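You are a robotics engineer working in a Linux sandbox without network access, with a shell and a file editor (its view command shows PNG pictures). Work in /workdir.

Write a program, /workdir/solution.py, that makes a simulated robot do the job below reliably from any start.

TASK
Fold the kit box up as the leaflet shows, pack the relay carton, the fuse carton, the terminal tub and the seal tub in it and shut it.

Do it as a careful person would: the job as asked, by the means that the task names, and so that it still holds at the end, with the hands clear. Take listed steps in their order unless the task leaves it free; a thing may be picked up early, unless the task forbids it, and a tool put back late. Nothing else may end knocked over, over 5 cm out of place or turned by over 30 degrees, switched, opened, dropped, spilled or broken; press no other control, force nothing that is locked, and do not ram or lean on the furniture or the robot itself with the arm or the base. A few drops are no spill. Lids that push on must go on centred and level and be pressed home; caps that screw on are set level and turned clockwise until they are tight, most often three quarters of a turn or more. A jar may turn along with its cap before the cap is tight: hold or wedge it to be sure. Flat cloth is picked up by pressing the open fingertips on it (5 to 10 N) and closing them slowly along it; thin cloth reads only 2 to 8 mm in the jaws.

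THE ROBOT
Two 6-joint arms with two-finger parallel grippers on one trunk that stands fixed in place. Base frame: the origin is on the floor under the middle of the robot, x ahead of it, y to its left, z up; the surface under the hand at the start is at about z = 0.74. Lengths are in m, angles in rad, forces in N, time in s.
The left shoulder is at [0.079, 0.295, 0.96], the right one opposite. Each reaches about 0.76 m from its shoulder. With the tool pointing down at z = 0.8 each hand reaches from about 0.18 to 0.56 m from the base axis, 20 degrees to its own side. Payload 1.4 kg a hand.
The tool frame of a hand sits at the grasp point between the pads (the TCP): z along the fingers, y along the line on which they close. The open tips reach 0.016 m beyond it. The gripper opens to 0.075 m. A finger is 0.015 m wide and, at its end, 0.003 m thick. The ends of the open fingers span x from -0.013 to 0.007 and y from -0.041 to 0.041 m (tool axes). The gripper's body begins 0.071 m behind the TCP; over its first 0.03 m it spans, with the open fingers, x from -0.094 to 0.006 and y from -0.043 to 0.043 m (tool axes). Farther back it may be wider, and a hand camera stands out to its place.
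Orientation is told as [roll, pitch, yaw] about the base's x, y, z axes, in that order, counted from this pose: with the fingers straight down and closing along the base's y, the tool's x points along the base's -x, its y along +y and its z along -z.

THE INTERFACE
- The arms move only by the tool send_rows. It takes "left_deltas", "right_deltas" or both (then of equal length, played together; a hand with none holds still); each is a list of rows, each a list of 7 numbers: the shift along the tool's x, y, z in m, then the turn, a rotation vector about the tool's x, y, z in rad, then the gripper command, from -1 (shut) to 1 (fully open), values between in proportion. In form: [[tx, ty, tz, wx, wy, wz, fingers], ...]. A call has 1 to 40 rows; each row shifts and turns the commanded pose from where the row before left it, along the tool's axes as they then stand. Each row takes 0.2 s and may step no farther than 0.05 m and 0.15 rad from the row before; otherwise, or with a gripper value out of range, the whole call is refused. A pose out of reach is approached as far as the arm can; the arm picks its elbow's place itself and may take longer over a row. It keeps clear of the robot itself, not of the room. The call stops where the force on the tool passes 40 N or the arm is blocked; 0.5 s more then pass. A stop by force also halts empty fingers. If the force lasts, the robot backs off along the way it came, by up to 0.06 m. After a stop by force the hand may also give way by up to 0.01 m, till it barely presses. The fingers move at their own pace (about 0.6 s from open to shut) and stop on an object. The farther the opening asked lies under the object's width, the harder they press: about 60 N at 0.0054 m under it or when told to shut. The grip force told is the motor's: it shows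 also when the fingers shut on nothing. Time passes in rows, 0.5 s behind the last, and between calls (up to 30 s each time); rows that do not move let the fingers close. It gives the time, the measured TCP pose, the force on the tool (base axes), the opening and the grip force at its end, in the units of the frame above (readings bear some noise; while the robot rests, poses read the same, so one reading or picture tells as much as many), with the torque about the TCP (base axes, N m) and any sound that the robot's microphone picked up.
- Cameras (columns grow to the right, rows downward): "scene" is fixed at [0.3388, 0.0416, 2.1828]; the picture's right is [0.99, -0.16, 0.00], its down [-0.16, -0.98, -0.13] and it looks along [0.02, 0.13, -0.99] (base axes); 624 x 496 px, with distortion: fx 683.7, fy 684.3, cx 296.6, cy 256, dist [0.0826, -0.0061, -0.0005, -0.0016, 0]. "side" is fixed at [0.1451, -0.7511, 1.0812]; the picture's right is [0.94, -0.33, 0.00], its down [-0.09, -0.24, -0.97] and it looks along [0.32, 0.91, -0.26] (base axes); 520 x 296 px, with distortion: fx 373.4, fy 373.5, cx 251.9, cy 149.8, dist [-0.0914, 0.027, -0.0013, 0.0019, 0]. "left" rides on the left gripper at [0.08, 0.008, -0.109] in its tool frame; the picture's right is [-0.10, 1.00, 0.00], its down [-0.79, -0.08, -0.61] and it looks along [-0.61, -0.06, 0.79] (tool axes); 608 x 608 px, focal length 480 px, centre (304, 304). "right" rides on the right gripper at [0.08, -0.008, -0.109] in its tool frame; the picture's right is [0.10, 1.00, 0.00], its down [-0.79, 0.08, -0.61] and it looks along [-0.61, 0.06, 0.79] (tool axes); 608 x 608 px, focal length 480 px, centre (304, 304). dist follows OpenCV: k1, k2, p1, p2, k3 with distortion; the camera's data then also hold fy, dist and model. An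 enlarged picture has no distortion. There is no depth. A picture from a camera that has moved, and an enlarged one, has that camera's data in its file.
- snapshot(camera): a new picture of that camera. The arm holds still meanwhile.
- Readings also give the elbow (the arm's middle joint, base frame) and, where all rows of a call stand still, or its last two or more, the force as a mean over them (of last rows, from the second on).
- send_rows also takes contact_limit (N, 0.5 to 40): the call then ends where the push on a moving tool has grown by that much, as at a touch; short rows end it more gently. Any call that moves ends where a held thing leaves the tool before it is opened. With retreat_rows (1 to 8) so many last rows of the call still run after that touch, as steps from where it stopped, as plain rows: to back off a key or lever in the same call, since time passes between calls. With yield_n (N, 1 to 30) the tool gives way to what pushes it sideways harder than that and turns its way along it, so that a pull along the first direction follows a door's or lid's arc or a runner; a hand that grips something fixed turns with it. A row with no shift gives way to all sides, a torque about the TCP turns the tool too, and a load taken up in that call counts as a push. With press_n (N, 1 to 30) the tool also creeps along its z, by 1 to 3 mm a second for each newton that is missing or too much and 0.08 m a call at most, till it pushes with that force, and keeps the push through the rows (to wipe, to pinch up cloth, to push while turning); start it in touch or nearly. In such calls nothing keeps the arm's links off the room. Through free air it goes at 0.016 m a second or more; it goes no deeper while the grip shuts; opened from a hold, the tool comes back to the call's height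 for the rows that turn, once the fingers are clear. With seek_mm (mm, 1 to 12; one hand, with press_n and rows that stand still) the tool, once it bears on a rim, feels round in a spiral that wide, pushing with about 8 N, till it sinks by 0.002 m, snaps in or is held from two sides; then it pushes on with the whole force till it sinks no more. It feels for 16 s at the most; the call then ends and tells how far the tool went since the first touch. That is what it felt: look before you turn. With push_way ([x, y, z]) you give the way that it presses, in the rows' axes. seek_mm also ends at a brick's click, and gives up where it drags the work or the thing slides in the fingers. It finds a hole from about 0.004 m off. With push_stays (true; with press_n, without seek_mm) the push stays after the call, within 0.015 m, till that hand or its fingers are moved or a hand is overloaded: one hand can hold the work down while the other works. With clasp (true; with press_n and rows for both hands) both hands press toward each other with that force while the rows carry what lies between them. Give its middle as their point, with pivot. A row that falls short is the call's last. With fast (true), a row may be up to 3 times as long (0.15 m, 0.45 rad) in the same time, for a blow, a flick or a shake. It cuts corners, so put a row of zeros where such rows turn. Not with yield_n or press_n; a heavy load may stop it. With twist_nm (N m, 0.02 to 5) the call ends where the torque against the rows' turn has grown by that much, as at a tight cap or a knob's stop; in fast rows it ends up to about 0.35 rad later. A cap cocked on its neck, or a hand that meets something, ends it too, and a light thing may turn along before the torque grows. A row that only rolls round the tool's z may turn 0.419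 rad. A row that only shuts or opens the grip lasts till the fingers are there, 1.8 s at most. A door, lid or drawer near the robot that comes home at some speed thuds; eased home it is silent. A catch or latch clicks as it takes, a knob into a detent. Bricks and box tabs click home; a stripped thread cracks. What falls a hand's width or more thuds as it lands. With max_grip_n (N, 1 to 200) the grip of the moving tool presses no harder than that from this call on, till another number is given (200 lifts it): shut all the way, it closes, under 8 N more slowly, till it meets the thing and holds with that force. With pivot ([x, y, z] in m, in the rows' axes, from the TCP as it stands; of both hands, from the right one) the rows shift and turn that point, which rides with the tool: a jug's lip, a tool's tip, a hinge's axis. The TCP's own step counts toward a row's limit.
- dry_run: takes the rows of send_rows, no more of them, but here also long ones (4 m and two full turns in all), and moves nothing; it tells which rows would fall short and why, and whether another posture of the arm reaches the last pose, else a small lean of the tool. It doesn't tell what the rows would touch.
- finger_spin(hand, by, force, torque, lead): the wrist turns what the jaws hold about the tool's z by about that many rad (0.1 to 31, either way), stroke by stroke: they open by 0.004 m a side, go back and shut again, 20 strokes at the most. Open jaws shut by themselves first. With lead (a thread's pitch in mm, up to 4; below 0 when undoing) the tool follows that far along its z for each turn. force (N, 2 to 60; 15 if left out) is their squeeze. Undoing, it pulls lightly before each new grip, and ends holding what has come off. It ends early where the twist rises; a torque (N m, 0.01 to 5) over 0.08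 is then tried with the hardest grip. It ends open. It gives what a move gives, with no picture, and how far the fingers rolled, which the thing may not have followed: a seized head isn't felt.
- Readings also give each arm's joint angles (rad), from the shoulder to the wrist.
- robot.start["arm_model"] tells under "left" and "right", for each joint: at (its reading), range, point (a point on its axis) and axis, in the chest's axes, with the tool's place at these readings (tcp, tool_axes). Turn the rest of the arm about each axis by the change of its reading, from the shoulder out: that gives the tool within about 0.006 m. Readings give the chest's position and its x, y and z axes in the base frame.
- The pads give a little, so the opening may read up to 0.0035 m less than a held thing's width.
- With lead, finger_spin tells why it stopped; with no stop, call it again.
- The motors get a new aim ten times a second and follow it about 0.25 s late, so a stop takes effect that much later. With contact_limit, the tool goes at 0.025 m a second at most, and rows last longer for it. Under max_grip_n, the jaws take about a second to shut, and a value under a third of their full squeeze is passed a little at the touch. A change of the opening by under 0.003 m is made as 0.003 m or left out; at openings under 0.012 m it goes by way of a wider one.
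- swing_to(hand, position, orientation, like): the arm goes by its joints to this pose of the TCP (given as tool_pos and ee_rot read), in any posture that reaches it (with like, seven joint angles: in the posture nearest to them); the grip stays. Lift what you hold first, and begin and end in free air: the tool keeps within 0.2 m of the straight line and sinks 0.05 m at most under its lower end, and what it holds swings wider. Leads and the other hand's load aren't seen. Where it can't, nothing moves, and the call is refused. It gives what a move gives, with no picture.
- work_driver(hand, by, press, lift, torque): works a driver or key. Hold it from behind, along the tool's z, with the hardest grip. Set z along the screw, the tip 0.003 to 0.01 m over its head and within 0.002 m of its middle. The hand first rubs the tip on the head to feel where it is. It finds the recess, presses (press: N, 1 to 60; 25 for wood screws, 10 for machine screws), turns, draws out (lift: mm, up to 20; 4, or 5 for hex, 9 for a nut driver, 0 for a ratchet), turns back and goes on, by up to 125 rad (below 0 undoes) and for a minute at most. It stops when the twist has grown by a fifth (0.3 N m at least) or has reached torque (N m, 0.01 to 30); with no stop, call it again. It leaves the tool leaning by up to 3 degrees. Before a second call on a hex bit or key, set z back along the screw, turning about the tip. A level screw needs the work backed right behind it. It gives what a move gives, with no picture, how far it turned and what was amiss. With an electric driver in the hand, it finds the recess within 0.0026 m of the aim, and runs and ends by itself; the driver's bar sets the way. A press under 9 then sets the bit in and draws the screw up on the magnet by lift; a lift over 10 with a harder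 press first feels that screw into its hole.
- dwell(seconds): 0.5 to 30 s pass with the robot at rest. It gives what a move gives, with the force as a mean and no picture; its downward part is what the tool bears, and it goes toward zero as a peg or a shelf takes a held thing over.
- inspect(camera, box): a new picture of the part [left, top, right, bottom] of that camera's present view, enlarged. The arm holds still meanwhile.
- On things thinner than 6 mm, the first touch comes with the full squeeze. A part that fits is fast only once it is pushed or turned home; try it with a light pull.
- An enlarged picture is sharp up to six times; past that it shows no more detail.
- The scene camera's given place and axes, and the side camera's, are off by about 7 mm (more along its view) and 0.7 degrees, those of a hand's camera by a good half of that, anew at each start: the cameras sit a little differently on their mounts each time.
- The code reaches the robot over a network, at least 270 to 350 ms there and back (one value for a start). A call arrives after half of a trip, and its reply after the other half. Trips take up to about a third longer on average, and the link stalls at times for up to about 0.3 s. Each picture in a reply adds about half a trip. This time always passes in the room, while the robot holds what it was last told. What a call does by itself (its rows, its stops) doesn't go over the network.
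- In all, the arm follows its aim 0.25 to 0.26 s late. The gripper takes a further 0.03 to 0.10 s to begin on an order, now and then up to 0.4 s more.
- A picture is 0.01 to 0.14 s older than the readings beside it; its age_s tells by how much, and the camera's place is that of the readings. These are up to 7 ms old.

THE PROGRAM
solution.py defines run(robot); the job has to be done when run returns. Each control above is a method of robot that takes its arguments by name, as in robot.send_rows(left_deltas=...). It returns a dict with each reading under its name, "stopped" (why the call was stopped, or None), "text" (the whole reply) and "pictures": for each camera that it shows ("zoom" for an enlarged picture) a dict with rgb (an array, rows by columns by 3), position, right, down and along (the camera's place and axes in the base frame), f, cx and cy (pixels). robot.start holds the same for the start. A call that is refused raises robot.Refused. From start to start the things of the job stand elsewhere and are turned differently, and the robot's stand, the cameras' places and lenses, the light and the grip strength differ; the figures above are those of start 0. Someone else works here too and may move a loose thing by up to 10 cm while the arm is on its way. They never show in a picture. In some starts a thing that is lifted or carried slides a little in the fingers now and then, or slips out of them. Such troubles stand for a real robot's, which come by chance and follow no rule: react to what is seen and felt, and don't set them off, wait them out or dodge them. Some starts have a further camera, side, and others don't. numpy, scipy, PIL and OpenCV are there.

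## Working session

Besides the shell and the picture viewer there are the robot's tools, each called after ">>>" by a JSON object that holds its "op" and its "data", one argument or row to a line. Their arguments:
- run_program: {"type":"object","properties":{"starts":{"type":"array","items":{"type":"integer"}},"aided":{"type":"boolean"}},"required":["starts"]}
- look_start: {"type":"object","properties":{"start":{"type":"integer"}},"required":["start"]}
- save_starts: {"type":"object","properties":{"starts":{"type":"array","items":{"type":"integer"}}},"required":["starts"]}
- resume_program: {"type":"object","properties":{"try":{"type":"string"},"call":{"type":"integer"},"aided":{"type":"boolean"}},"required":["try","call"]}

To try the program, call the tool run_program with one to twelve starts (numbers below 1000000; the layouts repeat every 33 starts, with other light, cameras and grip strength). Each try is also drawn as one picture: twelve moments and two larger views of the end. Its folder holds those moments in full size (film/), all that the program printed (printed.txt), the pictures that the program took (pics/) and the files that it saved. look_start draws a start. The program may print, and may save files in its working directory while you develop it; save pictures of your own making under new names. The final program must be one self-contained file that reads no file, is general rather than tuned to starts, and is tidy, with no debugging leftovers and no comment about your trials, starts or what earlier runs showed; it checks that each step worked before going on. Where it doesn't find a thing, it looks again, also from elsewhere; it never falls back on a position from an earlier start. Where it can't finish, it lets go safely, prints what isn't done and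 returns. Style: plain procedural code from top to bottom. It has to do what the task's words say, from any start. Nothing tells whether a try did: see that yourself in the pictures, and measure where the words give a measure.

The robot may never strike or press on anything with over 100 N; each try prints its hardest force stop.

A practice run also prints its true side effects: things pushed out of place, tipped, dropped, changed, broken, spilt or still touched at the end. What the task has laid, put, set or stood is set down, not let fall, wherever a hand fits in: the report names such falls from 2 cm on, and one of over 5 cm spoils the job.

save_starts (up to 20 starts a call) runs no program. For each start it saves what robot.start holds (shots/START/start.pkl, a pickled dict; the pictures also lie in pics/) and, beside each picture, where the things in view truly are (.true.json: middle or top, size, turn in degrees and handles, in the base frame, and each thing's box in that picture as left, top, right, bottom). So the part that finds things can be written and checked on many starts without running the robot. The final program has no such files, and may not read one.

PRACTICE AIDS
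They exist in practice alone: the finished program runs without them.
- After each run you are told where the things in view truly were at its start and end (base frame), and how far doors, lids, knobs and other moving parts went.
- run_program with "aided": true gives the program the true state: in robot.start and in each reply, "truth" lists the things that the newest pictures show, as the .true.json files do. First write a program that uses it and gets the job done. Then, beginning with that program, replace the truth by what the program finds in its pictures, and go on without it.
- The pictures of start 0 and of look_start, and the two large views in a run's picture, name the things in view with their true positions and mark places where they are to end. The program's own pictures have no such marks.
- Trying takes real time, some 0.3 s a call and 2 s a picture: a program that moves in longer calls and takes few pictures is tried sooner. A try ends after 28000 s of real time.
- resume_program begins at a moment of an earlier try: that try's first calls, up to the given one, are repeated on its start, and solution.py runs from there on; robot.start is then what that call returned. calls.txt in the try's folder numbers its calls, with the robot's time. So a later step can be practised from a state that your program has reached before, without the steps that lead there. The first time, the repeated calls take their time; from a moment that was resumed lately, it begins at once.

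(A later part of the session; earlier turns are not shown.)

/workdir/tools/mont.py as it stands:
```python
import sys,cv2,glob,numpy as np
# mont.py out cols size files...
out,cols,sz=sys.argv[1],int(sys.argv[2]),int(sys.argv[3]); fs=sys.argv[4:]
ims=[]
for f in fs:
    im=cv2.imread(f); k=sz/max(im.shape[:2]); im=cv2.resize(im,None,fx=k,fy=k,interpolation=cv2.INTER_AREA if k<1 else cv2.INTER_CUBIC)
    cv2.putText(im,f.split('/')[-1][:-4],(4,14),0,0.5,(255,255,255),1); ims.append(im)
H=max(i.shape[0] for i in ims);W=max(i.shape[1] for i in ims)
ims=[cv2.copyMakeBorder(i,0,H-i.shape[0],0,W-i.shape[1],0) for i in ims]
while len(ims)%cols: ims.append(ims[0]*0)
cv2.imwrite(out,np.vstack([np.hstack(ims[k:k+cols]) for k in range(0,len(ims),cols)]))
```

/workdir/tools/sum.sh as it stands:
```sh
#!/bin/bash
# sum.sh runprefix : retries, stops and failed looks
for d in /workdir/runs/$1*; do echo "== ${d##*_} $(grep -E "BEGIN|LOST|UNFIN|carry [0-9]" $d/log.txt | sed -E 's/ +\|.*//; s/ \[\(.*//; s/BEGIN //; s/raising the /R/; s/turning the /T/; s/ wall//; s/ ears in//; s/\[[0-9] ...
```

>>> {"op": "resume_program", "data": {
  "try": "097_start179",
  "call": 193,
  "aided": true
}}

```text
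start 179: the program ran to its end; ended at 1745 s after 550 calls; force stops 0; side effects: fuse carton was let fall 3 cm into its place; picture: runs/101_start179/film.png
truly, at the start (base frame, m): kit box middle [0.354, -0.181, 0.741], turned -135.0 degrees; relay carton middle [0.291, 0.042, 0.755], turned -63.0 degrees; kit box inside top [0.355, -0.182, 0.743], turned -135.0 degrees; fuse carton middle [0.31, 0.263, 0.75], turned 76.0 degrees; terminal tub middle [0.287, -0.4, 0.753], turned 173.0 degrees; seal tub middle [0.253, -0.337, 0.751], turned -109.0 degrees; kit box right side middle [0.278, -0.258, 0.741], turned to 0.0 degrees (shut 90.0, open 0.0); kit box right back ear middle [0.341, -0.319, 0.741], turned to 0.0 degrees (shut 90.0, open 0.0); kit box inner wall middle [0.256, -0.084, 0.741], turned to 0.0 degrees (shut 90.0, open 0.0); kit box left front ear middle [0.365, -0.04, 0.741], turned to -0.0 degrees (shut 90.0, open 0.0); kit box wall top middle [0.273, -0.101, 0.741], turned to -0.0 degrees (shut 90.0, open 0.0); kit box front wall middle [0.291, -0.119, 0.741], turned to -0.0 degrees (shut 90.0, open 0.0); kit box right front ear middle [0.214, -0.194, 0.741], turned to -0.0 degrees (shut 90.0, open 0.0); kit box right lid wing middle [0.409, -0.372, 0.741], turned to 0.0 degrees (shut 90.0, open 0.0); kit box back wall middle [0.417, -0.243, 0.741], turned to -0.0 degrees (shut 90.0, open 0.0); kit box left side middle [0.43, -0.104, 0.741], turned to 0.0 degrees (shut 90.0, open 0.0)
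truly, at the end (base frame, m): kit box middle [0.366, -0.14, 0.741], turned -95.0 degrees; relay carton middle [0.386, -0.095, 0.758], turned -95.0 degrees; kit box inside top [0.367, -0.14, 0.743], turned -95.0 degrees; fuse carton middle [0.347, -0.102, 0.753], turned 84.0 degrees; terminal tub middle [0.379, -0.188, 0.756], turned 60.0 degrees; kit box right front ear middle [0.297, -0.194, 0.763], turned to 89.5 degrees (shut 90.0, open 0.0); kit box right side middle [0.358, -0.227, 0.763], turned to 89.0 degrees (shut 90.0, open 0.0); kit box right lid wing middle [0.362, -0.222, 0.769], turned to 90.1 degrees (shut 90.0, open 0.0); kit box wall top middle [0.302, -0.134, 0.785], turned to 79.5 degrees (shut 90.0, open 0.0); kit box front wall middle [0.299, -0.134, 0.763], turned to 89.4 degrees (shut 90.0, open 0.0); kit box lid flap middle [0.311, -0.135, 0.768], turned to 86.7 degrees (shut 90.0, open 0.0); kit box inner wall middle [0.306, -0.135, 0.765], turned to 99.4 degrees (shut 90.0, open 0.0); kit box lid middle [0.373, -0.141, 0.785], turned to 92.7 degrees (shut 90.0, open 0.0); kit box left front ear middle [0.308, -0.075, 0.763], turned to 89.5 degrees (shut 90.0, open 0.0); kit box back wall middle [0.433, -0.147, 0.763], turned to 87.0 degrees (shut 90.0, open 0.0); kit box left lid wing middle [0.378, -0.061, 0.769], turned to 96.8 degrees (shut 90.0, open 0.0)
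truly, parts that move: kit box right side turns from 90 (shut) to 0 (open) degrees: 0 at the start, -0.1 to 140.7 on the way, 89 at the end; kit box right back ear turns from 90 (shut) to 0 (open) degrees: 0 at the start, -13.3 to 155.6 on the way, 89.6 at the end; kit box inner wall turns from 90 (shut) to 0 (open) degrees: 0 at the start, 0 to 109.3 on the way, 99.4 at the end; kit box left front ear turns from 90 (shut) to 0 (open) degrees: -0 at the start, -25.3 to 143 on the way, 89.5 at the end; kit box wall top turns from 90 (shut) to 0 (open) degrees: -0 at the start, -0 to 98 on the way, 79.5 at the end; kit box front wall turns from 90 (shut) to 0 (open) degrees: -0 at the start, -0 to 91.1 on the way, 89.4 at the end; kit box right front ear turns from 90 (shut) to 0 (open) degrees: -0 at the start, -13.3 to 146.2 on the way, 89.5 at the end; kit box right lid wing turns from 90 (shut) to 0 (open) degrees: 0 at the start, 0 to 164.4 on the way, 90.1 at the end
done  | rside=89 rfe=90 lfe=90 rbe=90 front=89 top=80 inner=99 lid=93 rwing=90 flap=87 (366 -140 741 y-95 t0)
```

```bash
cd /workdir; bash tools/sum.sh 101; sed -n '/STAGE fold_lid/,/STAGE pack_all/p' runs/101_start179/log.txt | sed -E 's/ \| .*\(/ (/; s/\) [a-z]+=.*/)/' | cut -c1-170 | grep -v "look scene" | head -90
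```

```text
== start179 Rright Rleft mv Tleft mv Tright roll mv Rfront Rlid mv LOST Rlid mv folding the wings mv folding the flap LOST folding the flap LOST folding the flap shut 
[406] STOPPED stopped in row 8 (left hand): the arm was blocked (hand on something outside); the com
[526] STOPPED stopped in row 8 (left hand): the arm was blocked (hand on something outside); the com
[542] STOPPED stopped in row 8 (left hand): the arm was blocked (hand on something outside); the com
[594] look left False fit 0.89 n387 r38 c8283 [0. 0. 0.] box [ 359.3 -139.6] -93.6 (365 -140 741 y-94 t0) rsid
[573] STAGE fold_lid  (365 -140 741 y-94 t0)
[573] CHECKPOINT fold_lid call 573 clock 1363.2 real 1636
[574] travel L[-438.6 -189.1  182.4] e[-0.6 -1.   2.4] F[1 2 2] w75 (365 -140 741 y-94 t0)
[575] travel R[ 180.5 -147.6  179.3] e[-0.1  0.2 -0.7] F[0 1 1] w75 (365 -140 741 y-94 t0)
[577] ITEM relay carton [394.2 344.1 756. ] y7 (46, 34, 30) m2.3 true ([0.401, 0.345, 0.755], 9.0, 0)
[578] ITEM fuse carton [303.3 262.5 751. ] y77 (55, 32, 20) m0.4 true ([0.31, 0.263, 0.75], 76.0, 0)
[580] travel R[448.2   6.6 170.6] e[ 0.4 -1.3  0.6] F[-5 -4 -2] w75 (365 -140 741 y-94 t0)
[582] travel R[ 178.9 -149.   181.3] e[-1.4 -0.9  1.3] F[0 3 1] w75 (365 -140 741 y-94 t0)
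[582] ITEM terminal tub [ 376.8 -616.6  754. ] y5 (40, 40, 26) m0.4 true ([0.383, -0.619, 0.753], -140.0, 0)
[584] travel R[421.9 -58.9 170.9] e[-0.7 -1.2  0.9] F[-3 -2 -1] w75 (365 -140 741 y-94 t0)
[586] travel R[ 179.6 -149.1  179.4] e[-0.6 -1.  -0.6] F[-1  2  1] w75 (365 -140 741 y-94 t0)
[586] ITEM seal tub [ 304.7 -584.   752. ] y4 (36, 36, 22) m0.4 true ([0.311, -0.587, 0.751], 136.0, 0)
[586] Grasp(hand='left', turn=180, tilt=8, roll=0, span=34)  (365 -140 741 y-94 t0) t1394 real 1665
[587] travel L[-486.5    6.4   62.1] e[-1.2  0.1 -1.9] F[0 0 0] w75 (365 -140 741 y-94 t0)
[588] ITEM relay carton [394.9 350.1 756. ] y9 (46, 34, 30) m0.4 true ([0.401, 0.345, 0.755], 9.0, 0)
[589] pick L[-492.1    5.8    3.8] e[-0.6 -0.8 -0.2] F[1 1 4] w58 (365 -140 741 y-94 t0)
[589] settle L[-492.1    5.8    3.8] e[-0.6 -0.8 -0.2] F[1 1 4] w58 (365 -140 741 y-94 t0)
[591] wait  (365 -140 741 y-94 t0) t1405 real 1677
[592] pick L[-492.1    4.    22.6] e[-0.7 -2.7 -1.4] F[ 1 -1 -2] w33 (365 -140 741 y-94 t0)
[593] travel L[-34.3  26.4  58.9] e[ 3.5  2.4 -0.1] F[-3 -2  0] w33 (365 -140 741 y-94 t0)
[594] look left False fit 0.89 n387 r38 c8283 [0. 0. 0.] box [ 359.3 -139.6] -93.6 (365 -140 741 y-94 t0)
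[595] pack L[-146.2    1.4   59.8] e[1.6 1.4 0.8] F[5 5 0] w33 (365 -140 741 y-94 t0)
[596] put L[-149.8   -1.7    3.4] e[-2.  -1.7 -0.6] F[0 1 0] w33 (365 -140 741 y-94 t0)
[598] put L[-148.4   -0.6   70.6] e[-0.6 -0.6 -3.4] F[ 1  0 -2] w42 (365 -140 741 y-94 t0)
[599] travel L[-437.1 -183.6  183.2] e[1.4 3.9 3.2] F[2 2 1] w75 (365 -140 741 y-94 t0)
[601] ITEM relay carton [366.4  10.7 756. ] y87 (46, 34, 30) m0.4 true ([0.373, 0.01, 0.755], -94.0, 0)
[602] ITEM fuse carton [303.1 262.3 751. ] y77 (55, 32, 20) m0.3 true ([0.31, 0.263, 0.75], 76.0, 0)
[604] travel R[442.1   9.6 170. ] e[-1.3 -2.6  0. ] F[-1 -1  0] w75 (365 -140 741 y-94 t0)
[606] travel R[ 178.9 -149.2  180.2] e[-1.4 -1.2  0.2] F[0 2 1] w75 (365 -140 741 y-94 t0)
[606] ITEM terminal tub [ 376.7 -617.3  754. ] y3 (40, 40, 26) m0.4 true ([0.383, -0.619, 0.753], -140.0, 0)
[608] travel R[418.4 -52.9 167.6] e[-0.2  1.  -2.4] F[-2 -1  0] w75 (365 -140 741 y-94 t0)
[610] travel R[ 179.8 -148.7  178.7] e[-0.5 -0.7 -1.3] F[0 2 1] w75 (365 -140 741 y-94 t0)
[610] ITEM seal tub [ 305.1 -585.1  752. ] y1 (36, 36, 22) m0.4 true ([0.311, -0.587, 0.751], 136.0, 0)
[610] Grasp(hand='left', turn=0, tilt=0, roll=0, span=34)  (365 -140 741 y-94 t0) t1449 real 1731
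[611] travel L[-151.9   -2.7   64.8] e[-1.6 -0.2  0.8] F[-4 -4  0] w75 (365 -140 741 y-94 t0)
[612] ITEM relay carton [366.3  12.4 756. ] y87 (46, 34, 30) m0.4 true ([0.373, 0.01, 0.755], -94.0, 0)
[613] pick L[-153.4   -3.5    4.6] e[-1.4 -0.8  0.6] F[-1 -1  1] w58 (365 -140 741 y-94 t0)
[613] settle L[-153.4   -3.5    4.6] e[-1.4 -0.8  0.6] F[-1 -1  1] w58 (365 -140 741 y-94 t0)
[615] wait  (365 -140 741 y-94 t0) t1460 real 1745
[616] pick L[-153.7   -4.1   20.6] e[-1.6 -1.3 -3.4] F[ 0  1 -2] w34 (365 -140 741 y-94 t0)
[617] travel L[-57.6   8.7  56.6] e[-17.6 -15.3  -2.4] F[-7 -5  1] w34 (365 -140 741 y-94 t0)
[618] look left True fit 0.90 n380 r5 c0 [-3.4 -2.3 -3.8] box [ 359.4 -139.7] -93.6 (365 -140 741 y-94 t0)
[619] put L[-49.2  15.6   9.2] e[-9.2 -8.4  2.2] F[0 0 0] w34 (365 -140 741 y-94 t0)
[621] put L[-58.6   8.7  68.1] e[-18.6 -15.3  -5.9] F[ 1  0 -3] w42 (365 -140 741 y-94 t0)
[622] travel L[-442.7 -186.4  180.4] e[-4.   1.   0.4] F[ 2 -1 -1] w72 (365 -140 741 y-94 t0)
[624] ITEM relay carton [376.4 -93.4 756. ] y88 (46, 34, 30) m1.2 true ([0.381, -0.094, 0.758], -94.0, 0)
[625] ITEM fuse carton [303.2 262.1 751. ] y77 (55, 32, 20) m0.3 true ([0.31, 0.263, 0.75], 76.0, 0)
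[627] travel R[442.8   9.6 171.3] e[-0.7 -1.6  1.3] F[-5 -4 -1] w75 (365 -140 741 y-94 t0)
[629] travel R[ 180.5 -150.3  180.7] e[ 0.5 -1.9  0.7] F[0 1 1] w75 (365 -140 741 y-94 t0)
[629] ITEM terminal tub [ 376.4 -617.2  754. ] y4 (40, 40, 26) m0.3 true ([0.383, -0.619, 0.753], -140.0, 0)
[631] travel R[420.8 -57.5 170.4] e[ 1.5 -3.5  0.4] F[-3 -3 -1] w75 (365 -140 741 y-94 t0)
[633] travel R[ 176.8 -149.1  180.6] e[-3.2 -0.7  0.6] F[0 1 1] w75 (365 -140 741 y-94 t0)
[633] ITEM seal tub [ 304.  -585.4  752. ] y-2 (36, 36, 22) m0.4 true ([0.311, -0.587, 0.751], 136.0, 0)
[633] Grasp(hand='left', turn=0, tilt=0, roll=0, span=32)  (365 -140 741 y-94 t0) t1499 real 1798
[634] travel L[-396.6  -82.6   62.9] e[ 0.9 -1.  -1.1] F[-1 -3  0] w72 (365 -140 741 y-94 t0)
[635] ITEM fuse carton [302.8 264.7 751. ] y76 (55, 32, 20) m0.4 true ([0.31, 0.263, 0.75], 76.0, 0)
[636] pick L[-398.8  -84.     3.6] e[ 1.4 -1.7 -0.4] F[ 1 -1  1] w55 (365 -140 741 y-94 t0)
[638] settle L[-399.7  -82.1    4. ] e[ 0.4  0.2 -0. ] F[ 1  0 -2] w55 (365 -140 741 y-94 t0)
[640] wait  (365 -140 741 y-94 t0) t1510 real 1810
[641] pick L[-399.7  -82.1   24. ] e[0.5 0.2 0. ] F[-1  0 -3] w32 (365 -140 741 y-94 t0)
[642] travel L[-37.8 -21.6  61.7] e[ 0.2 -0.6  2.7] F[-6 -4 -1] w32 (365 -140 741 y-94 t0)
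[643] look left True fit 0.89 n463 r5 c0 [-1.4 -1.1 -2.2] box [ 359.4 -139.9] -93.6 (365 -140 741 y-94 t0)
[644] put L[-36.6 -20.5  30.5] e[ 1.4  0.5 23.5] F[ 2  2 10] w32 (365 -140 741 y-94 t0)
[646] put L[-36.4 -20.6  68.3] e[ 1.6  0.4 -5.7] F[-2 -2 -2] w41 (365 -140 741 y-94 t0)
[647] travel L[-440.6 -184.6  181.4] e[-1.5  2.7  1.4] F[3 1 1] w72 (365 -140 741 y-94 t0)
[649] ITEM relay carton [379.8 -93.8 756. ] y89 (46, 34, 30) m2.3 true ([0.384, -0.094, 0.758], -93.0, 0)
[650] ITEM fuse carton [ 340.1 -102.   751. ] y87 (55, 32, 20) m0.6 true ([0.345, -0.103, 0.753], 86.0, 0)
[652] travel R[443.   10.1 169. ] e[-0.7 -1.6 -1. ] F[-4 -4 -2] w75 (365 -140 741 y-94 t0)
[654] travel R[ 179.5 -147.8  181.3] e[-0.7  0.3  1.3] F[0 2 1] w75 (365 -140 741 y-94 t0)
[654] ITEM terminal tub [ 376.3 -617.4  754. ] y5 (40, 40, 26) m0.3 true ([0.383, -0.619, 0.753], -140.0, 0)
[656] travel R[417.5 -53.5 167.5] e[-2.1  1.  -2.5] F[-4 -3 -1] w75 (365 -140 741 y-94 t0)
[658] travel R[ 181.7 -149.5  180.7] e[ 1.6 -1.4  0.7] F[-1  2  1] w75 (365 -140 741 y-94 t0)
[658] ITEM seal tub [ 305.1 -584.7  752. ] y-2 (36, 36, 22) m0.4 true ([0.311, -0.587, 0.751], 136.0, 0)
[658] Grasp(hand='right', turn=60, tilt=0, roll=0, span=40)  (365 -140 741 y-94 t0) t1551 real 1875
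[659] travel R[475.4  44.5  63.7] e[-0.1 -3.1 -0.3] F[-5 -4  0] w75 (365 -140 741 y-94 t0)
[660] ITEM terminal tub [ 376.3 -618.4  754. ] y-1 (40, 40, 26) m0.3 true ([0.383, -0.619, 0.753], -140.0, 0)
[661] pick R[475.9  44.2   3.9] e[-0.7 -3.5 -0.1] F[0 0 1] w64 (365 -140 741 y-94 t0)
[663] settle R[475.8  47.9   2.2] e[-0.8  0.2 -1.8] F[-4 -3  1] w64 (365 -140 741 y-94 t0)
[665] wait  (365 -140 741 y-94 t0) t1568 real 1896
[666] pick R[472.8  45.6  16.6] e[-3.7 -2.1 -7.4] F[ 1 -1 -2] w38 (365 -140 741 y-94 t0)
[667] travel R[44.5 20.8 55.9] e[-1.5 -1.2 -3.1] F[ 3 -3  0] w38 (365 -140 741 y-94 t0)
[668] look right True fit 0.88 n453 r5 c0 [1.  1.  0.3] box [ 359.4 -139.8] -93.7 (365 -140 741 y-94 t0)
[669] put R[45.4 18.1  5.3] e[-0.6 -3.9 -1.7] F[ 0  0 -1] w38 (365 -140 741 y-94 t0)
[671] put R[45.  19.2 71.1] e[-1.  -2.8 -2.9] F[ 0  0 -2] w47 (365 -140 741 y-94 t0)
[672] travel R[ 182.6 -146.6  182.6] e[2.6 1.6 2.6] F[-1  2  1] w75 (365 -140 741 y-94 t0)
[674] ITEM relay carton [379.7 -93.9 756. ] y89 (46, 34, 30) m2.1 true ([0.384, -0.094, 0.758], -93.0, 0)
[675] ITEM fuse carton [ 340.3 -102.2  751. ] y87 (55, 32, 20) m0.9 true ([0.345, -0.103, 0.753], 86.0, 0)
[676] ITEM terminal tub [ 376.9 -187.7  754. ] y33 (40, 40, 26) m2.5 true ([0.38, -0.187, 0.756], 62.0, 0)
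[678] travel R[419.  -54.9 168.1] e[ 0.2 -1.3 -1.9] F[-2 -1  0] w75 (365 -140 741 y-94 t0)
[680] travel R[ 178.1 -149.1  179.5] e[-1.9 -1.  -0.5] F[1 2 0] w75 (365 -140 741 y-94 t0)
```

View /workdir/runs/101_start179/film.png

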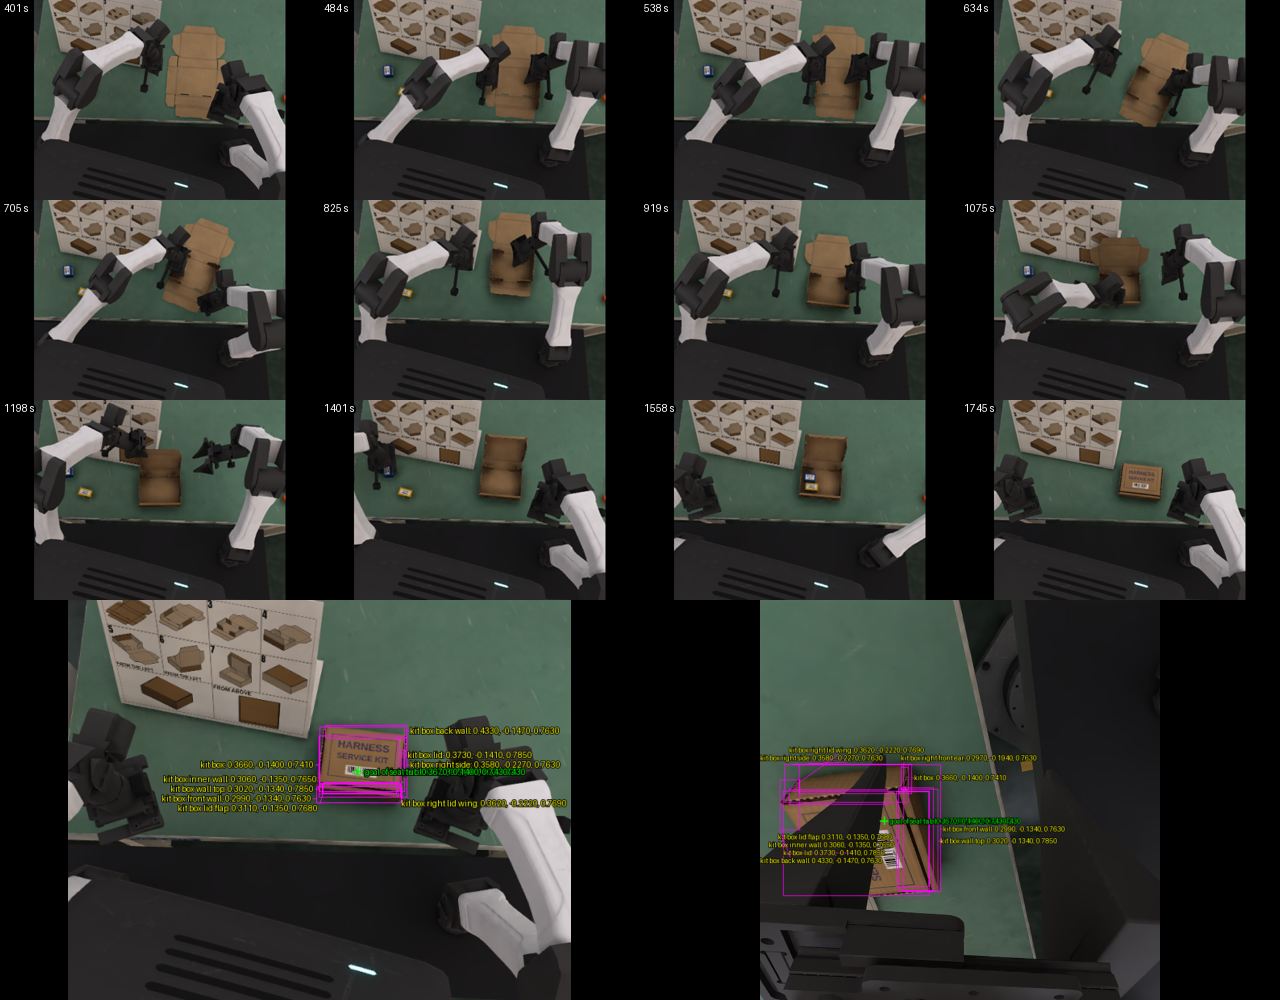

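```bash
cd /workdir && sed -n 1,130p dev/items.py; grep -E "^\[(593|594|617|619|644)\]" runs/101_start179/log.txt | grep TEXT
```

```text
import core
from core import *
from steps import *

# ---------------------------------------------------------------- the things to pack

Item = collections.namedtuple('Item', 'size round hue spot')
Sighting = collections.namedtuple('Sighting', 'centre yaw size misfit')
ITEMS = {  # size (mm); hue as a range of bearings and a least distance from the bench's; place in the box (mm)
    'relay carton': Item((46, 34, 30), False, (90, 140, 0.33), (-40, 24)),
    'fuse carton': Item((55, 32, 20), False, (-90, -53, 0.6), (-38, -21)),
    'terminal tub': Item((40, 40, 26), True, (-165, -120, 0.42), (46, 22)),
    'seal tub': Item((36, 36, 22), True, (-53, -12, 0.85), (20, -21)),
}
BEARINGS = np.stack([cos(np.arange(0, 360, 10)), sin(np.arange(0, 360, 10))], 1)


def item_points(name, centre, yaw, size):
    """Points on the edges of a thing that lies with this length, width and height."""
    if ITEMS[name].round:
        points = np.array([(*b, z) for b in BEARINGS for z in (-1, 1)])
        points = points if size == ITEMS[name].size else points[:, [0, 2, 1]]
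    else:
        points = np.array([(x, y, z) for x in (-1, -0.5, 0, 0.5, 1) for y in (-1, 0, 1) for z in (-1, 1)])
    return points * size * MM / 2 @ rz(yaw).T + centre


def fit_item(name, picture, C, pixels, floor):
    """Fit a thing's outline, upright or toppled, to the hull of these pixels."""
    seen = (pixels @ BEARINGS.T).max(0) + 0.5
    middle = (pixels.max(0) + pixels.min(0)) / 2
    ray = C[:3, :3] @ np.r_[(middle - [picture['cx'], picture['cy']]) / picture['f'], 1]
    length, width, height = ITEMS[name].size
    best = Sighting(None, 0, None, np.inf)
    for size in dict.fromkeys([(length, width, height), (length, height, width), (width, height, length)]):
        z = floor + size[2] * MM / 2
        start = C[:3, 3] + ray * (z - C[2, 3]) / ray[2]
        scale = (start - C[:3, 3]) @ C[:3, 2] / picture['f'] / MM

        def miss(v):
            outline = project(picture, C, item_points(name, [v[0], v[1], z], v[2], size))
            return ((outline @ BEARINGS.T).max(0) - seen) * scale - 0.6
        for yaw in np.arange(0, 180, 45) * DEG if size[0] != size[1] else [0]:
            v = np.r_[start[:2], yaw]
            for soft in (8, 4, 2, 1, 1, 1):
                r = miss(v)
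                J = np.stack([(miss(v + d) - r) / d.sum() for d in np.diag([1e-4, 1e-4, 1e-2])], 1)
                weight = 1 / (1 + (np.maximum(r, 0) / max(soft, scale)) ** 2)
                v -= np.linalg.solve((J.T * weight) @ J + np.diag([1, 1, 50]), (J.T * weight) @ r)
            misfit = np.sqrt(np.mean(np.minimum(miss(v), 6) ** 2)) + (0 if size[2] == height else 1.2 + 0.5 * scale)
            if misfit < best.misfit:
                best = Sighting(np.r_[v[:2], z], v[2], size, misfit)
    return best


def sight_item(name, camera, picture, worst=3.0):
    """Where the picture shows a thing on the bench or in the box, or None."""
    _, red, blue, light = hues(camera, picture)
    C = camera_pose(camera, picture, S.x)
    low, high, least = ITEMS[name].hue
    bearing, strength = np.arctan2(blue + 0.18, red + 0.25) / DEG, np.hypot(blue + 0.18, red + 0.25)
    mask = ((bearing > low) & (bearing < high) & (strength > least) & (light > 0.08)).astype(np.uint8)
    pixel = picture['f'] * MM / (C[2, 3] - TABLE)
    if pixel > 1:
        mask = cv2.morphologyEx(mask, cv2.MORPH_OPEN, np.ones((3, 3)))
    ground = (bench_mask(red, blue, light) | card_mask(red, blue, light))
    count, labels = cv2.connectedComponents(cv2.dilate(mask, np.ones((int(12 * pixel) | 1,) * 2)))
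    areas = np.bincount(labels[mask > 0], minlength=count)
    best = None
    for k in np.argsort(-areas)[:5]:
        if areas[k] > 40 * pixel ** 2:
            pixels = cv2.convexHull(np.argwhere((labels == k) & (mask > 0))[:, ::-1].astype(np.int32))[:, 0]
            around = (pixels.max(0) + pixels.min(0)) / 2 + 0.9 * np.ptp(pixels, axis=0).max() * BEARINGS
            found = fit_item(name, picture, C, pixels.astype(float), TABLE + 0.001)
            if found.misfit < worst and sample(ground * 1.0, around).mean() > 0.3 and np.hypot(*found.centre[:2]) < 0.95:
                best, worst = found, found.misfit
    return best


def sightings(name):
    """Look for a thing where it was last seen, then all over the bench: from above, then with the hands' cameras."""
    def from_hand(point):
        hand = 'left' if point[1] > 0 else 'right'
        found = sight_item(name, hand, look_out(hand, np.array(point)))
        withdraw(hand)
        return found
    side = -np.sign(ITEMS[name].spot[0])
    if name in S.items:
        last = S.items[name].centre
        found = sight_item(name, 'scene', take_close(last, 0.15), 5.5)
        if found and (found.misfit < 3 or np.linalg.norm(found.centre - last) < 0.015 and packed(name)):
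            yield found
        yield from_hand(last)
    for y in (0.3, 0, -0.3):
        yield sight_item(name, 'scene', take_close((0.43, side * y, TABLE), 0.3))
    for x, y in ((0.28, 0.34), (0.42, 0.44), (0.44, 0.18), (0.28, 0.12)):
        yield from_hand((x, side * y, TABLE))
        yield from_hand((x, -side * y, TABLE))


def find_item(name):
    found = next(filter(None, sightings(name)), None)
    core.report(name, found)  #dev
    if not found:
        raise Unfinished('the %s is nowhere to be seen' % name)
    S.items[name] = found
    return found


def obstacles(but):
    """Points on the box and on the other things."""
    rim = rim_in_room(panel_frames(box_pose(), S.x[FOLDS]))
    things = [item_points(name, *seen[:3]) for name, seen in S.items.items() if name != but]
    return cKDTree(np.vstack([rim[rim[:, 2] > TABLE + 0.008], *things, [9, 0, 0]]))


Grasp = collections.namedtuple('Grasp', 'hand turn tilt roll span')


def on_item(grasp, centre, yaw, width, height=0.0):
    """The jaws about a thing that lies here; the hand is turned from its length, then leant along and across the pads."""
    R = attitude(yaw / DEG + grasp.turn) @ ry(-grasp.tilt * DEG) @ rx(grasp.roll * DEG)
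    tcp = np.r_[centre[:2], TABLE + 0.02 + height - 0.016 * (1 - cos(grasp.tilt))]
    return Step(frame(R, tcp + 0.016 * R[:, 2]), width)


def awkwardness(grasp, centre, yaw, spare, near):
    """A cost for the arm's limits and for what the hand would come close to, with its jaws this much wider than the thing."""
    width = min(grasp.span + spare, 75)
    low, high = (on_item(grasp, centre, yaw, width, h).pose for h in (0, 0.06))
```

```bash
cd /workdir && python tools/mont.py /tmp/m101.png 3 520 runs/101_start179/ov/594.jpg runs/101_start179/ov/618.jpg runs/101_start179/ov/643.jpg
```

```text
(no output)
```

View /tmp/m101.png

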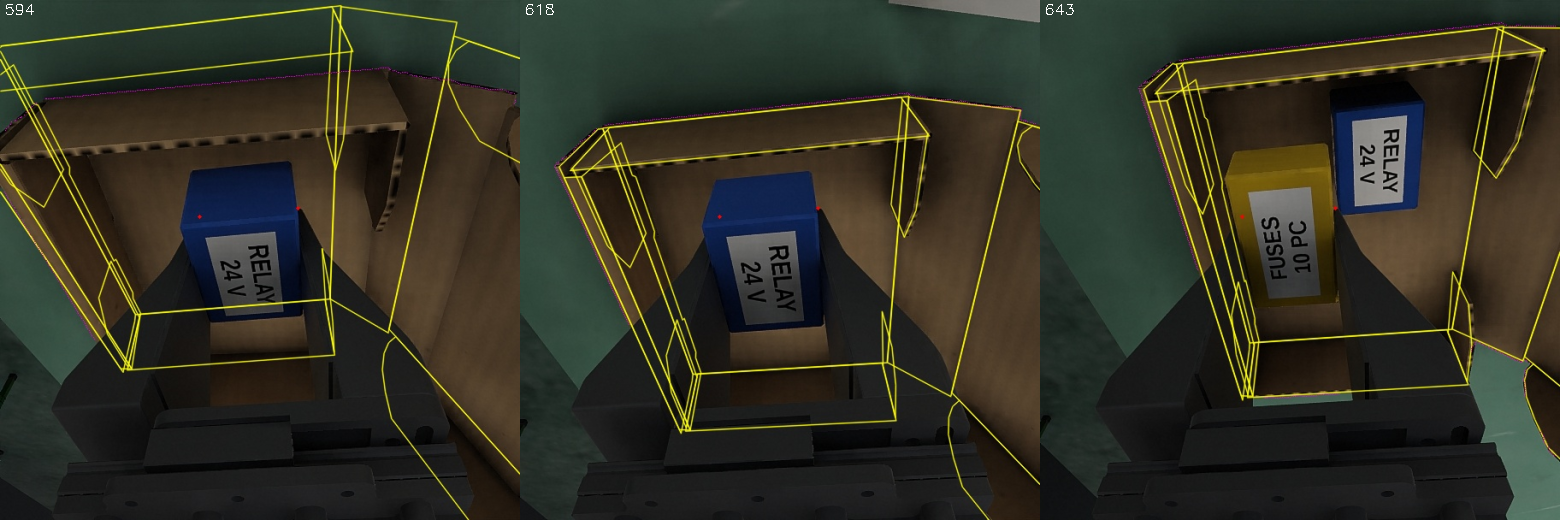

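```bash
cd /workdir; ls; wc -l dev/*.py; cat dev/items.py
```

```text
dev
pics
runs
shots
solution.py
start0
tools
view
    83 dev/box.py
    29 dev/clash.py
   977 dev/core.py
   120 dev/dbg.py
    23 dev/exp.py
    78 dev/fake.py
    25 dev/go.py
   280 dev/items.py
    48 dev/kin.py
   141 dev/main.py
   231 dev/moves.py
   602 dev/steps.py
  2637 total
import core
from core import *
from steps import *

# ---------------------------------------------------------------- the things to pack

Item = collections.namedtuple('Item', 'size round hue spot')
Sighting = collections.namedtuple('Sighting', 'centre yaw size misfit')
ITEMS = {  # size (mm); hue as a range of bearings and a least distance from the bench's; place in the box (mm)
    'relay carton': Item((46, 34, 30), False, (90, 140, 0.33), (-40, 24)),
    'fuse carton': Item((55, 32, 20), False, (-90, -53, 0.6), (-38, -21)),
    'terminal tub': Item((40, 40, 26), True, (-165, -120, 0.42), (46, 22)),
    'seal tub': Item((36, 36, 22), True, (-53, -12, 0.85), (20, -21)),
}
BEARINGS = np.stack([cos(np.arange(0, 360, 10)), sin(np.arange(0, 360, 10))], 1)


def item_points(name, centre, yaw, size):
    """Points on the edges of a thing that lies with this length, width and height."""
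    if ITEMS[name].round:
        points = np.array([(*b, z) for b in BEARINGS for z in (-1, 1)])
        points = points if size == ITEMS[name].size else points[:, [0, 2, 1]]
    else:
        points = np.array([(x, y, z) for x in (-1, -0.5, 0, 0.5, 1) for y in (-1, 0, 1) for z in (-1, 1)])
    return points * size * MM / 2 @ rz(yaw).T + centre


def fit_item(name, picture, C, pixels, floor):
    """Fit a thing's outline, upright or toppled, to the hull of these pixels."""
    seen = (pixels @ BEARINGS.T).max(0) + 0.5
    middle = (pixels.max(0) + pixels.min(0)) / 2
    ray = C[:3, :3] @ np.r_[(middle - [picture['cx'], picture['cy']]) / picture['f'], 1]
    length, width, height = ITEMS[name].size
    best = Sighting(None, 0, None, np.inf)
    for size in dict.fromkeys([(length, width, height), (length, height, width), (width, height, length)]):
        z = floor + size[2] * MM / 2
        start = C[:3, 3] + ray * (z - C[2, 3]) / ray[2]
        scale = (start - C[:3, 3]) @ C[:3, 2] / picture['f'] / MM

        def miss(v):
            outline = project(picture, C, item_points(name, [v[0], v[1], z], v[2], size))
            return ((outline @ BEARINGS.T).max(0) - seen) * scale - 0.6
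        for yaw in np.arange(0, 180, 45) * DEG if size[0] != size[1] else [0]:
            v = np.r_[start[:2], yaw]
            for soft in (8, 4, 2, 1, 1, 1):
                r = miss(v)
                J = np.stack([(miss(v + d) - r) / d.sum() for d in np.diag([1e-4, 1e-4, 1e-2])], 1)
                weight = 1 / (1 + (np.maximum(r, 0) / max(soft, scale)) ** 2)
                v -= np.linalg.solve((J.T * weight) @ J + np.diag([1, 1, 50]), (J.T * weight) @ r)
            misfit = np.sqrt(np.mean(np.minimum(miss(v), 6) ** 2)) + (0 if size[2] == height else 1.2 + 0.5 * scale)
            if misfit < best.misfit:
                best = Sighting(np.r_[v[:2], z], v[2], size, misfit)
    return best


def sight_item(name, camera, picture, worst=3.0):
    """Where the picture shows a thing on the bench or in the box, or None."""
    _, red, blue, light = hues(camera, picture)
    C = camera_pose(camera, picture, S.x)
    low, high, least = ITEMS[name].hue
    bearing, strength = np.arctan2(blue + 0.18, red + 0.25) / DEG, np.hypot(blue + 0.18, red + 0.25)
    mask = ((bearing > low) & (bearing < high) & (strength > least) & (light > 0.08)).astype(np.uint8)
    pixel = picture['f'] * MM / (C[2, 3] - TABLE)
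    if pixel > 1:
        mask = cv2.morphologyEx(mask, cv2.MORPH_OPEN, np.ones((3, 3)))
    ground = (bench_mask(red, blue, light) | card_mask(red, blue, light))
    count, labels = cv2.connectedComponents(cv2.dilate(mask, np.ones((int(12 * pixel) | 1,) * 2)))
    areas = np.bincount(labels[mask > 0], minlength=count)
    best = None
    for k in np.argsort(-areas)[:5]:
        if areas[k] > 40 * pixel ** 2:
            pixels = cv2.convexHull(np.argwhere((labels == k) & (mask > 0))[:, ::-1].astype(np.int32))[:, 0]
            around = (pixels.max(0) + pixels.min(0)) / 2 + 0.9 * np.ptp(pixels, axis=0).max() * BEARINGS
            found = fit_item(name, picture, C, pixels.astype(float), TABLE + 0.001)
            if found.misfit < worst and sample(ground * 1.0, around).mean() > 0.3 and np.hypot(*found.centre[:2]) < 0.95:
                best, worst = found, found.misfit
    return best


def sightings(name):
    """Look for a thing where it was last seen, then all over the bench: from above, then with the hands' cameras."""
    def from_hand(point):
        hand = 'left' if point[1] > 0 else 'right'
        found = sight_item(name, hand, look_out(hand, np.array(point)))
        withdraw(hand)
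        return found
    side = -np.sign(ITEMS[name].spot[0])
    if name in S.items:
        last = S.items[name].centre
        found = sight_item(name, 'scene', take_close(last, 0.15), 5.5)
        if found and (found.misfit < 3 or np.linalg.norm(found.centre - last) < 0.015 and packed(name)):
            yield found
        yield from_hand(last)
    for y in (0.3, 0, -0.3):
        yield sight_item(name, 'scene', take_close((0.43, side * y, TABLE), 0.3))
    for x, y in ((0.28, 0.34), (0.42, 0.44), (0.44, 0.18), (0.28, 0.12)):
        yield from_hand((x, side * y, TABLE))
        yield from_hand((x, -side * y, TABLE))


def find_item(name):
    found = next(filter(None, sightings(name)), None)
    core.report(name, found)  #dev
    if not found:
        raise Unfinished('the %s is nowhere to be seen' % name)
    S.items[name] = found
    return found


def obstacles(but):
    """Points on the box and on the other things."""
    rim = rim_in_room(panel_frames(box_pose(), S.x[FOLDS]))
    things = [item_points(name, *seen[:3]) for name, seen in S.items.items() if name != but]
    return cKDTree(np.vstack([rim[rim[:, 2] > TABLE + 0.008], *things, [9, 0, 0]]))


Grasp = collections.namedtuple('Grasp', 'hand turn tilt roll span')


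def on_item(grasp, centre, yaw, width, height=0.0):
    """The jaws about a thing that lies here; the hand is turned from its length, then leant along and across the pads."""
    R = attitude(yaw / DEG + grasp.turn) @ ry(-grasp.tilt * DEG) @ rx(grasp.roll * DEG)
    tcp = np.r_[centre[:2], TABLE + 0.02 + height - 0.016 * (1 - cos(grasp.tilt))]
    return Step(frame(R, tcp + 0.016 * R[:, 2]), width)


def awkwardness(grasp, centre, yaw, spare, near):
    """A cost for the arm's limits and for what the hand would come close to, with its jaws this much wider than the thing."""
    width = min(grasp.span + spare, 75)
    low, high = (on_item(grasp, centre, yaw, width, h).pose for h in (0, 0.06))
    room = min(joint_room(grasp.hand, low), joint_room(grasp.hand, high))
    if room < 0.08:
        return np.inf
    points = hand_points(low, width)
    gap = min(near.query(points, distance_upper_bound=0.02)[0].min(), room_gap(points) - 0.012, 0.02)
    return 200 * max(0.35 - room, 0) + 0.2 * ((0.02 - gap) / MM) ** 2 if gap > -0.005 else np.inf


def own_hand(name):
    """The hand on that side of the box where a thing is to lie."""
    return 'left' if ITEMS[name].spot[0] < 0 else 'right'


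def choose_grasp(name, hands, for_packing):
    """The best way to take a thing, or None. For packing, the hand is nearly upright and takes a carton by its sides."""
    def tilts(hand):
        return range(-8 if hand == own_hand(name) else 8, 17, 8) if for_packing else range(-24, 41, 8)
    centre, yaw, size, _ = S.items[name]
    near, best = obstacles(name), (np.inf, None)
    turns = range(0, 360, 30 if size[0] == size[1] else 180 if for_packing else 90)
    spans = {turn: size[0] if turn % 180 else size[1] for turn in turns}
    options = [(abs(tilt) + 3 * abs(roll) + 25 * hands.index(hand) + 4 * (spans[turn] - size[1]),
                Grasp(hand, turn, tilt, roll, spans[turn])) for hand in hands for turn in turns
               for tilt in tilts(hand) for roll in (0, -8, 8, -16, 16)]
    for cost, grasp in sorted(options):
        if cost < best[0]:
            best = min(best, (cost + awkwardness(grasp, centre, yaw, 24, near), grasp), key=lambda b: b[0])
    return best[1]


def holding(grasp):
    return abs(S.now[grasp.hand + '_gripper_width'] / MM - grasp.span) < 6


def pick(name, grasp):
    """Take a thing up gently. Gives whether the hand has it."""
    hand = grasp.hand
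    centre, yaw, size, _ = S.items[name]
    travel(hand, on_item(grasp, centre, yaw, 75, 0.06))
    found = sight_item(name, hand, take(hand))
    core.report(name, found)  #dev
    if not found or np.linalg.norm(found.centre - centre) > 0.025 or found.size != size:
        return False
    centre, yaw = found.centre, yaw + wrap(2 * (found.yaw - yaw)) / 2 * (size[0] != size[1])
    S.items[name] = found._replace(yaw=yaw)
    if min(joint_room(hand, on_item(grasp, centre, yaw, 0, h).pose) for h in (0, 0.04)) < -0.1:
        return False
    follow({hand: [on_item(grasp, centre, yaw, min(grasp.span + 24, 75), h) for h in (0.04, 0)]}, 0.06)
    settle([hand], 0.002, 2)
    set_grip(hand, 0, max_grip_n=8)
    wait(0.5)
    follow({hand: [on_item(grasp, centre, yaw, 0, 0.02)]}, 0.06)
    return holding(grasp)


def put(name, grasp, centre, yaw, floor):
    """Set the held thing down and draw the hand up from it."""
    hand, size = grasp.hand, S.items[name].size
    follow({hand: [on_item(grasp, centre, yaw, 0, floor + h) for h in (0.012, 0)]}, 0.04, rest=2)
    wide = S.now[hand + '_gripper_width'] / MM + 9
    set_grip(hand, wide, max_grip_n=200)
    follow({hand: [on_item(grasp, centre, yaw, wide, 0.07)]}, 0.06)
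    S.items[name] = Sighting(np.r_[centre[:2], TABLE + floor + size[2] * MM / 2], yaw, size, 0)


def in_the_way(points, places):
    """Whether a thing at these points would meet the box or the hands that work on it at any of these places."""
    met = False
    for B in places:
        x, y = apply(inv(B), points)[..., :2].T / MM
        met = met | (abs(x) < 225) & (y > -225) & (y < 335)
        if abs(yaw_of(B) + 90) < 9:  # where the box faces ahead, a hand reaches under its lid from the right
            met = met | (abs(x - 200) < 100) & (abs(y - 200) < 95)
    return met


def parking_spot(name, grasp, places, spots):
    """The nearest of these spots that is within easy reach and out of the way, with the turn of the thing there."""
    hand, centre, near = grasp.hand, S.items[name].centre, obstacles(name)
    spots = spots[(spots[:, 0] > S.edge + 0.05) & (stand_gaps(spots) > 0.08)]
    spots = spots[~in_the_way(spots + [0, SIGN[hand] * 0.015, 0], places) & (near.query(spots)[0] > 0.06)]
    spread = np.linalg.norm(spots - SHOULDER[hand] * [1, 1, 0] - TABLE * UP, axis=1)
    for spot in spots[np.argsort(abs(spread - 0.35) + 0.4 * np.linalg.norm(spots - centre, axis=1))][:60]:
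        turned = np.arctan2(*(SHOULDER[hand] - spot)[1::-1]) - grasp.turn * DEG
        if awkwardness(grasp, spot, turned, 9, near) < 30:
            return spot, turned
    return None


def set_aside(name, hands, places):
    """Set a thing on a free spot of the bench, within easy reach and clear of these places of the box."""
    grasp = choose_grasp(name, hands, False)
    if not grasp:
        raise Unfinished('the %s is out of reach' % name)
    hand, centre, near = grasp.hand, S.items[name].centre, obstacles(name)
    level = grasp._replace(roll=0)
    parking = parking_spot(name, level, places, free_spots('scene', take('scene')))
    for y in (0.38, 0.5):
        parking = parking or parking_spot(name, level, places, free_spots(hand, look_out(hand, [0.4, -SIGN[hand] * y, TABLE])))
    if not parking:
        raise Unfinished('there is no room for the %s' % name)
    spot, turned = parking
    core.trace('aside %s %s to %s' % (name, grasp, spot))  #dev
    if pick(name, grasp):
        crowded = near.query(np.linspace(centre, spot, 30))[0].min() < 0.045
        height = 0.045 if crowded else 0.02
        travel(hand, on_item(grasp, *S.items[name][:2], 0, height), on_item(level, spot, turned, 0, height), speed=0.12)
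        if holding(grasp):
            put(name, level, spot, turned, 0)
    set_grip(hand, 60, max_grip_n=200) if S.width[hand] == 0 else None
    withdraw(hand)


def make_room(places):
    """Set aside the things that are in the way at these places of the box."""
    withdraw(*HANDS)
    for _ in range(12):
        blocking = [name for name in ITEMS if in_the_way(find_item(name).centre, places)]
        if not blocking:
            return
        name = min(blocking, key=lambda n: np.linalg.norm(S.items[n].centre - SHOULDER[own_hand(n)]))
        set_aside(name, [own_hand(name), OTHER[own_hand(name)]], places)
    raise Unfinished('the bench could not be cleared')


def packed(name):
    x, y, _ = apply(inv(box_place()), S.items[name].centre) / MM
    return abs(x) < 70 and abs(y) < 48


def pack(name):
    """Set a thing in the box with the hand on its side; if it lies awkwardly for that, only bring it nearer."""
    hand = 'left' if apply(inv(box_place()), S.items[name].centre)[0] < 0 else 'right'
    grasp = choose_grasp(name, [hand], True)
    core.trace(str(grasp))  #dev
    if not grasp:
        return set_aside(name, [hand], [box_place()])
    if pick(name, grasp):
        level = grasp._replace(roll=0)
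        yaw = S.x[5] + ((180 if hand == 'left' else 0) - grasp.turn) * DEG
        beside, spot = (at(*p, 0, np.eye(3))[:3, 3] for p in ((SIGN[hand] * 150, 0), ITEMS[name].spot))
        travel(hand, on_item(grasp, *S.items[name][:2], 0, 0.045), on_item(level, beside, yaw, 0, 0.045),
               on_item(level, beside, yaw, 0, 0.055), on_item(level, spot, yaw, 0, 0.055), speed=0.12)
        if holding(grasp) and look(hand):
            put(name, level, at(*ITEMS[name].spot, 0, np.eye(3))[:3, 3], yaw, CARD)
        elif holding(grasp):
            follow({hand: [on_item(level, beside, yaw, 0, 0.055)]})
            put(name, level, beside, yaw, 0)
    set_grip(hand, 60, max_grip_n=200) if S.width[hand] == 0 else None
    withdraw(hand)
```

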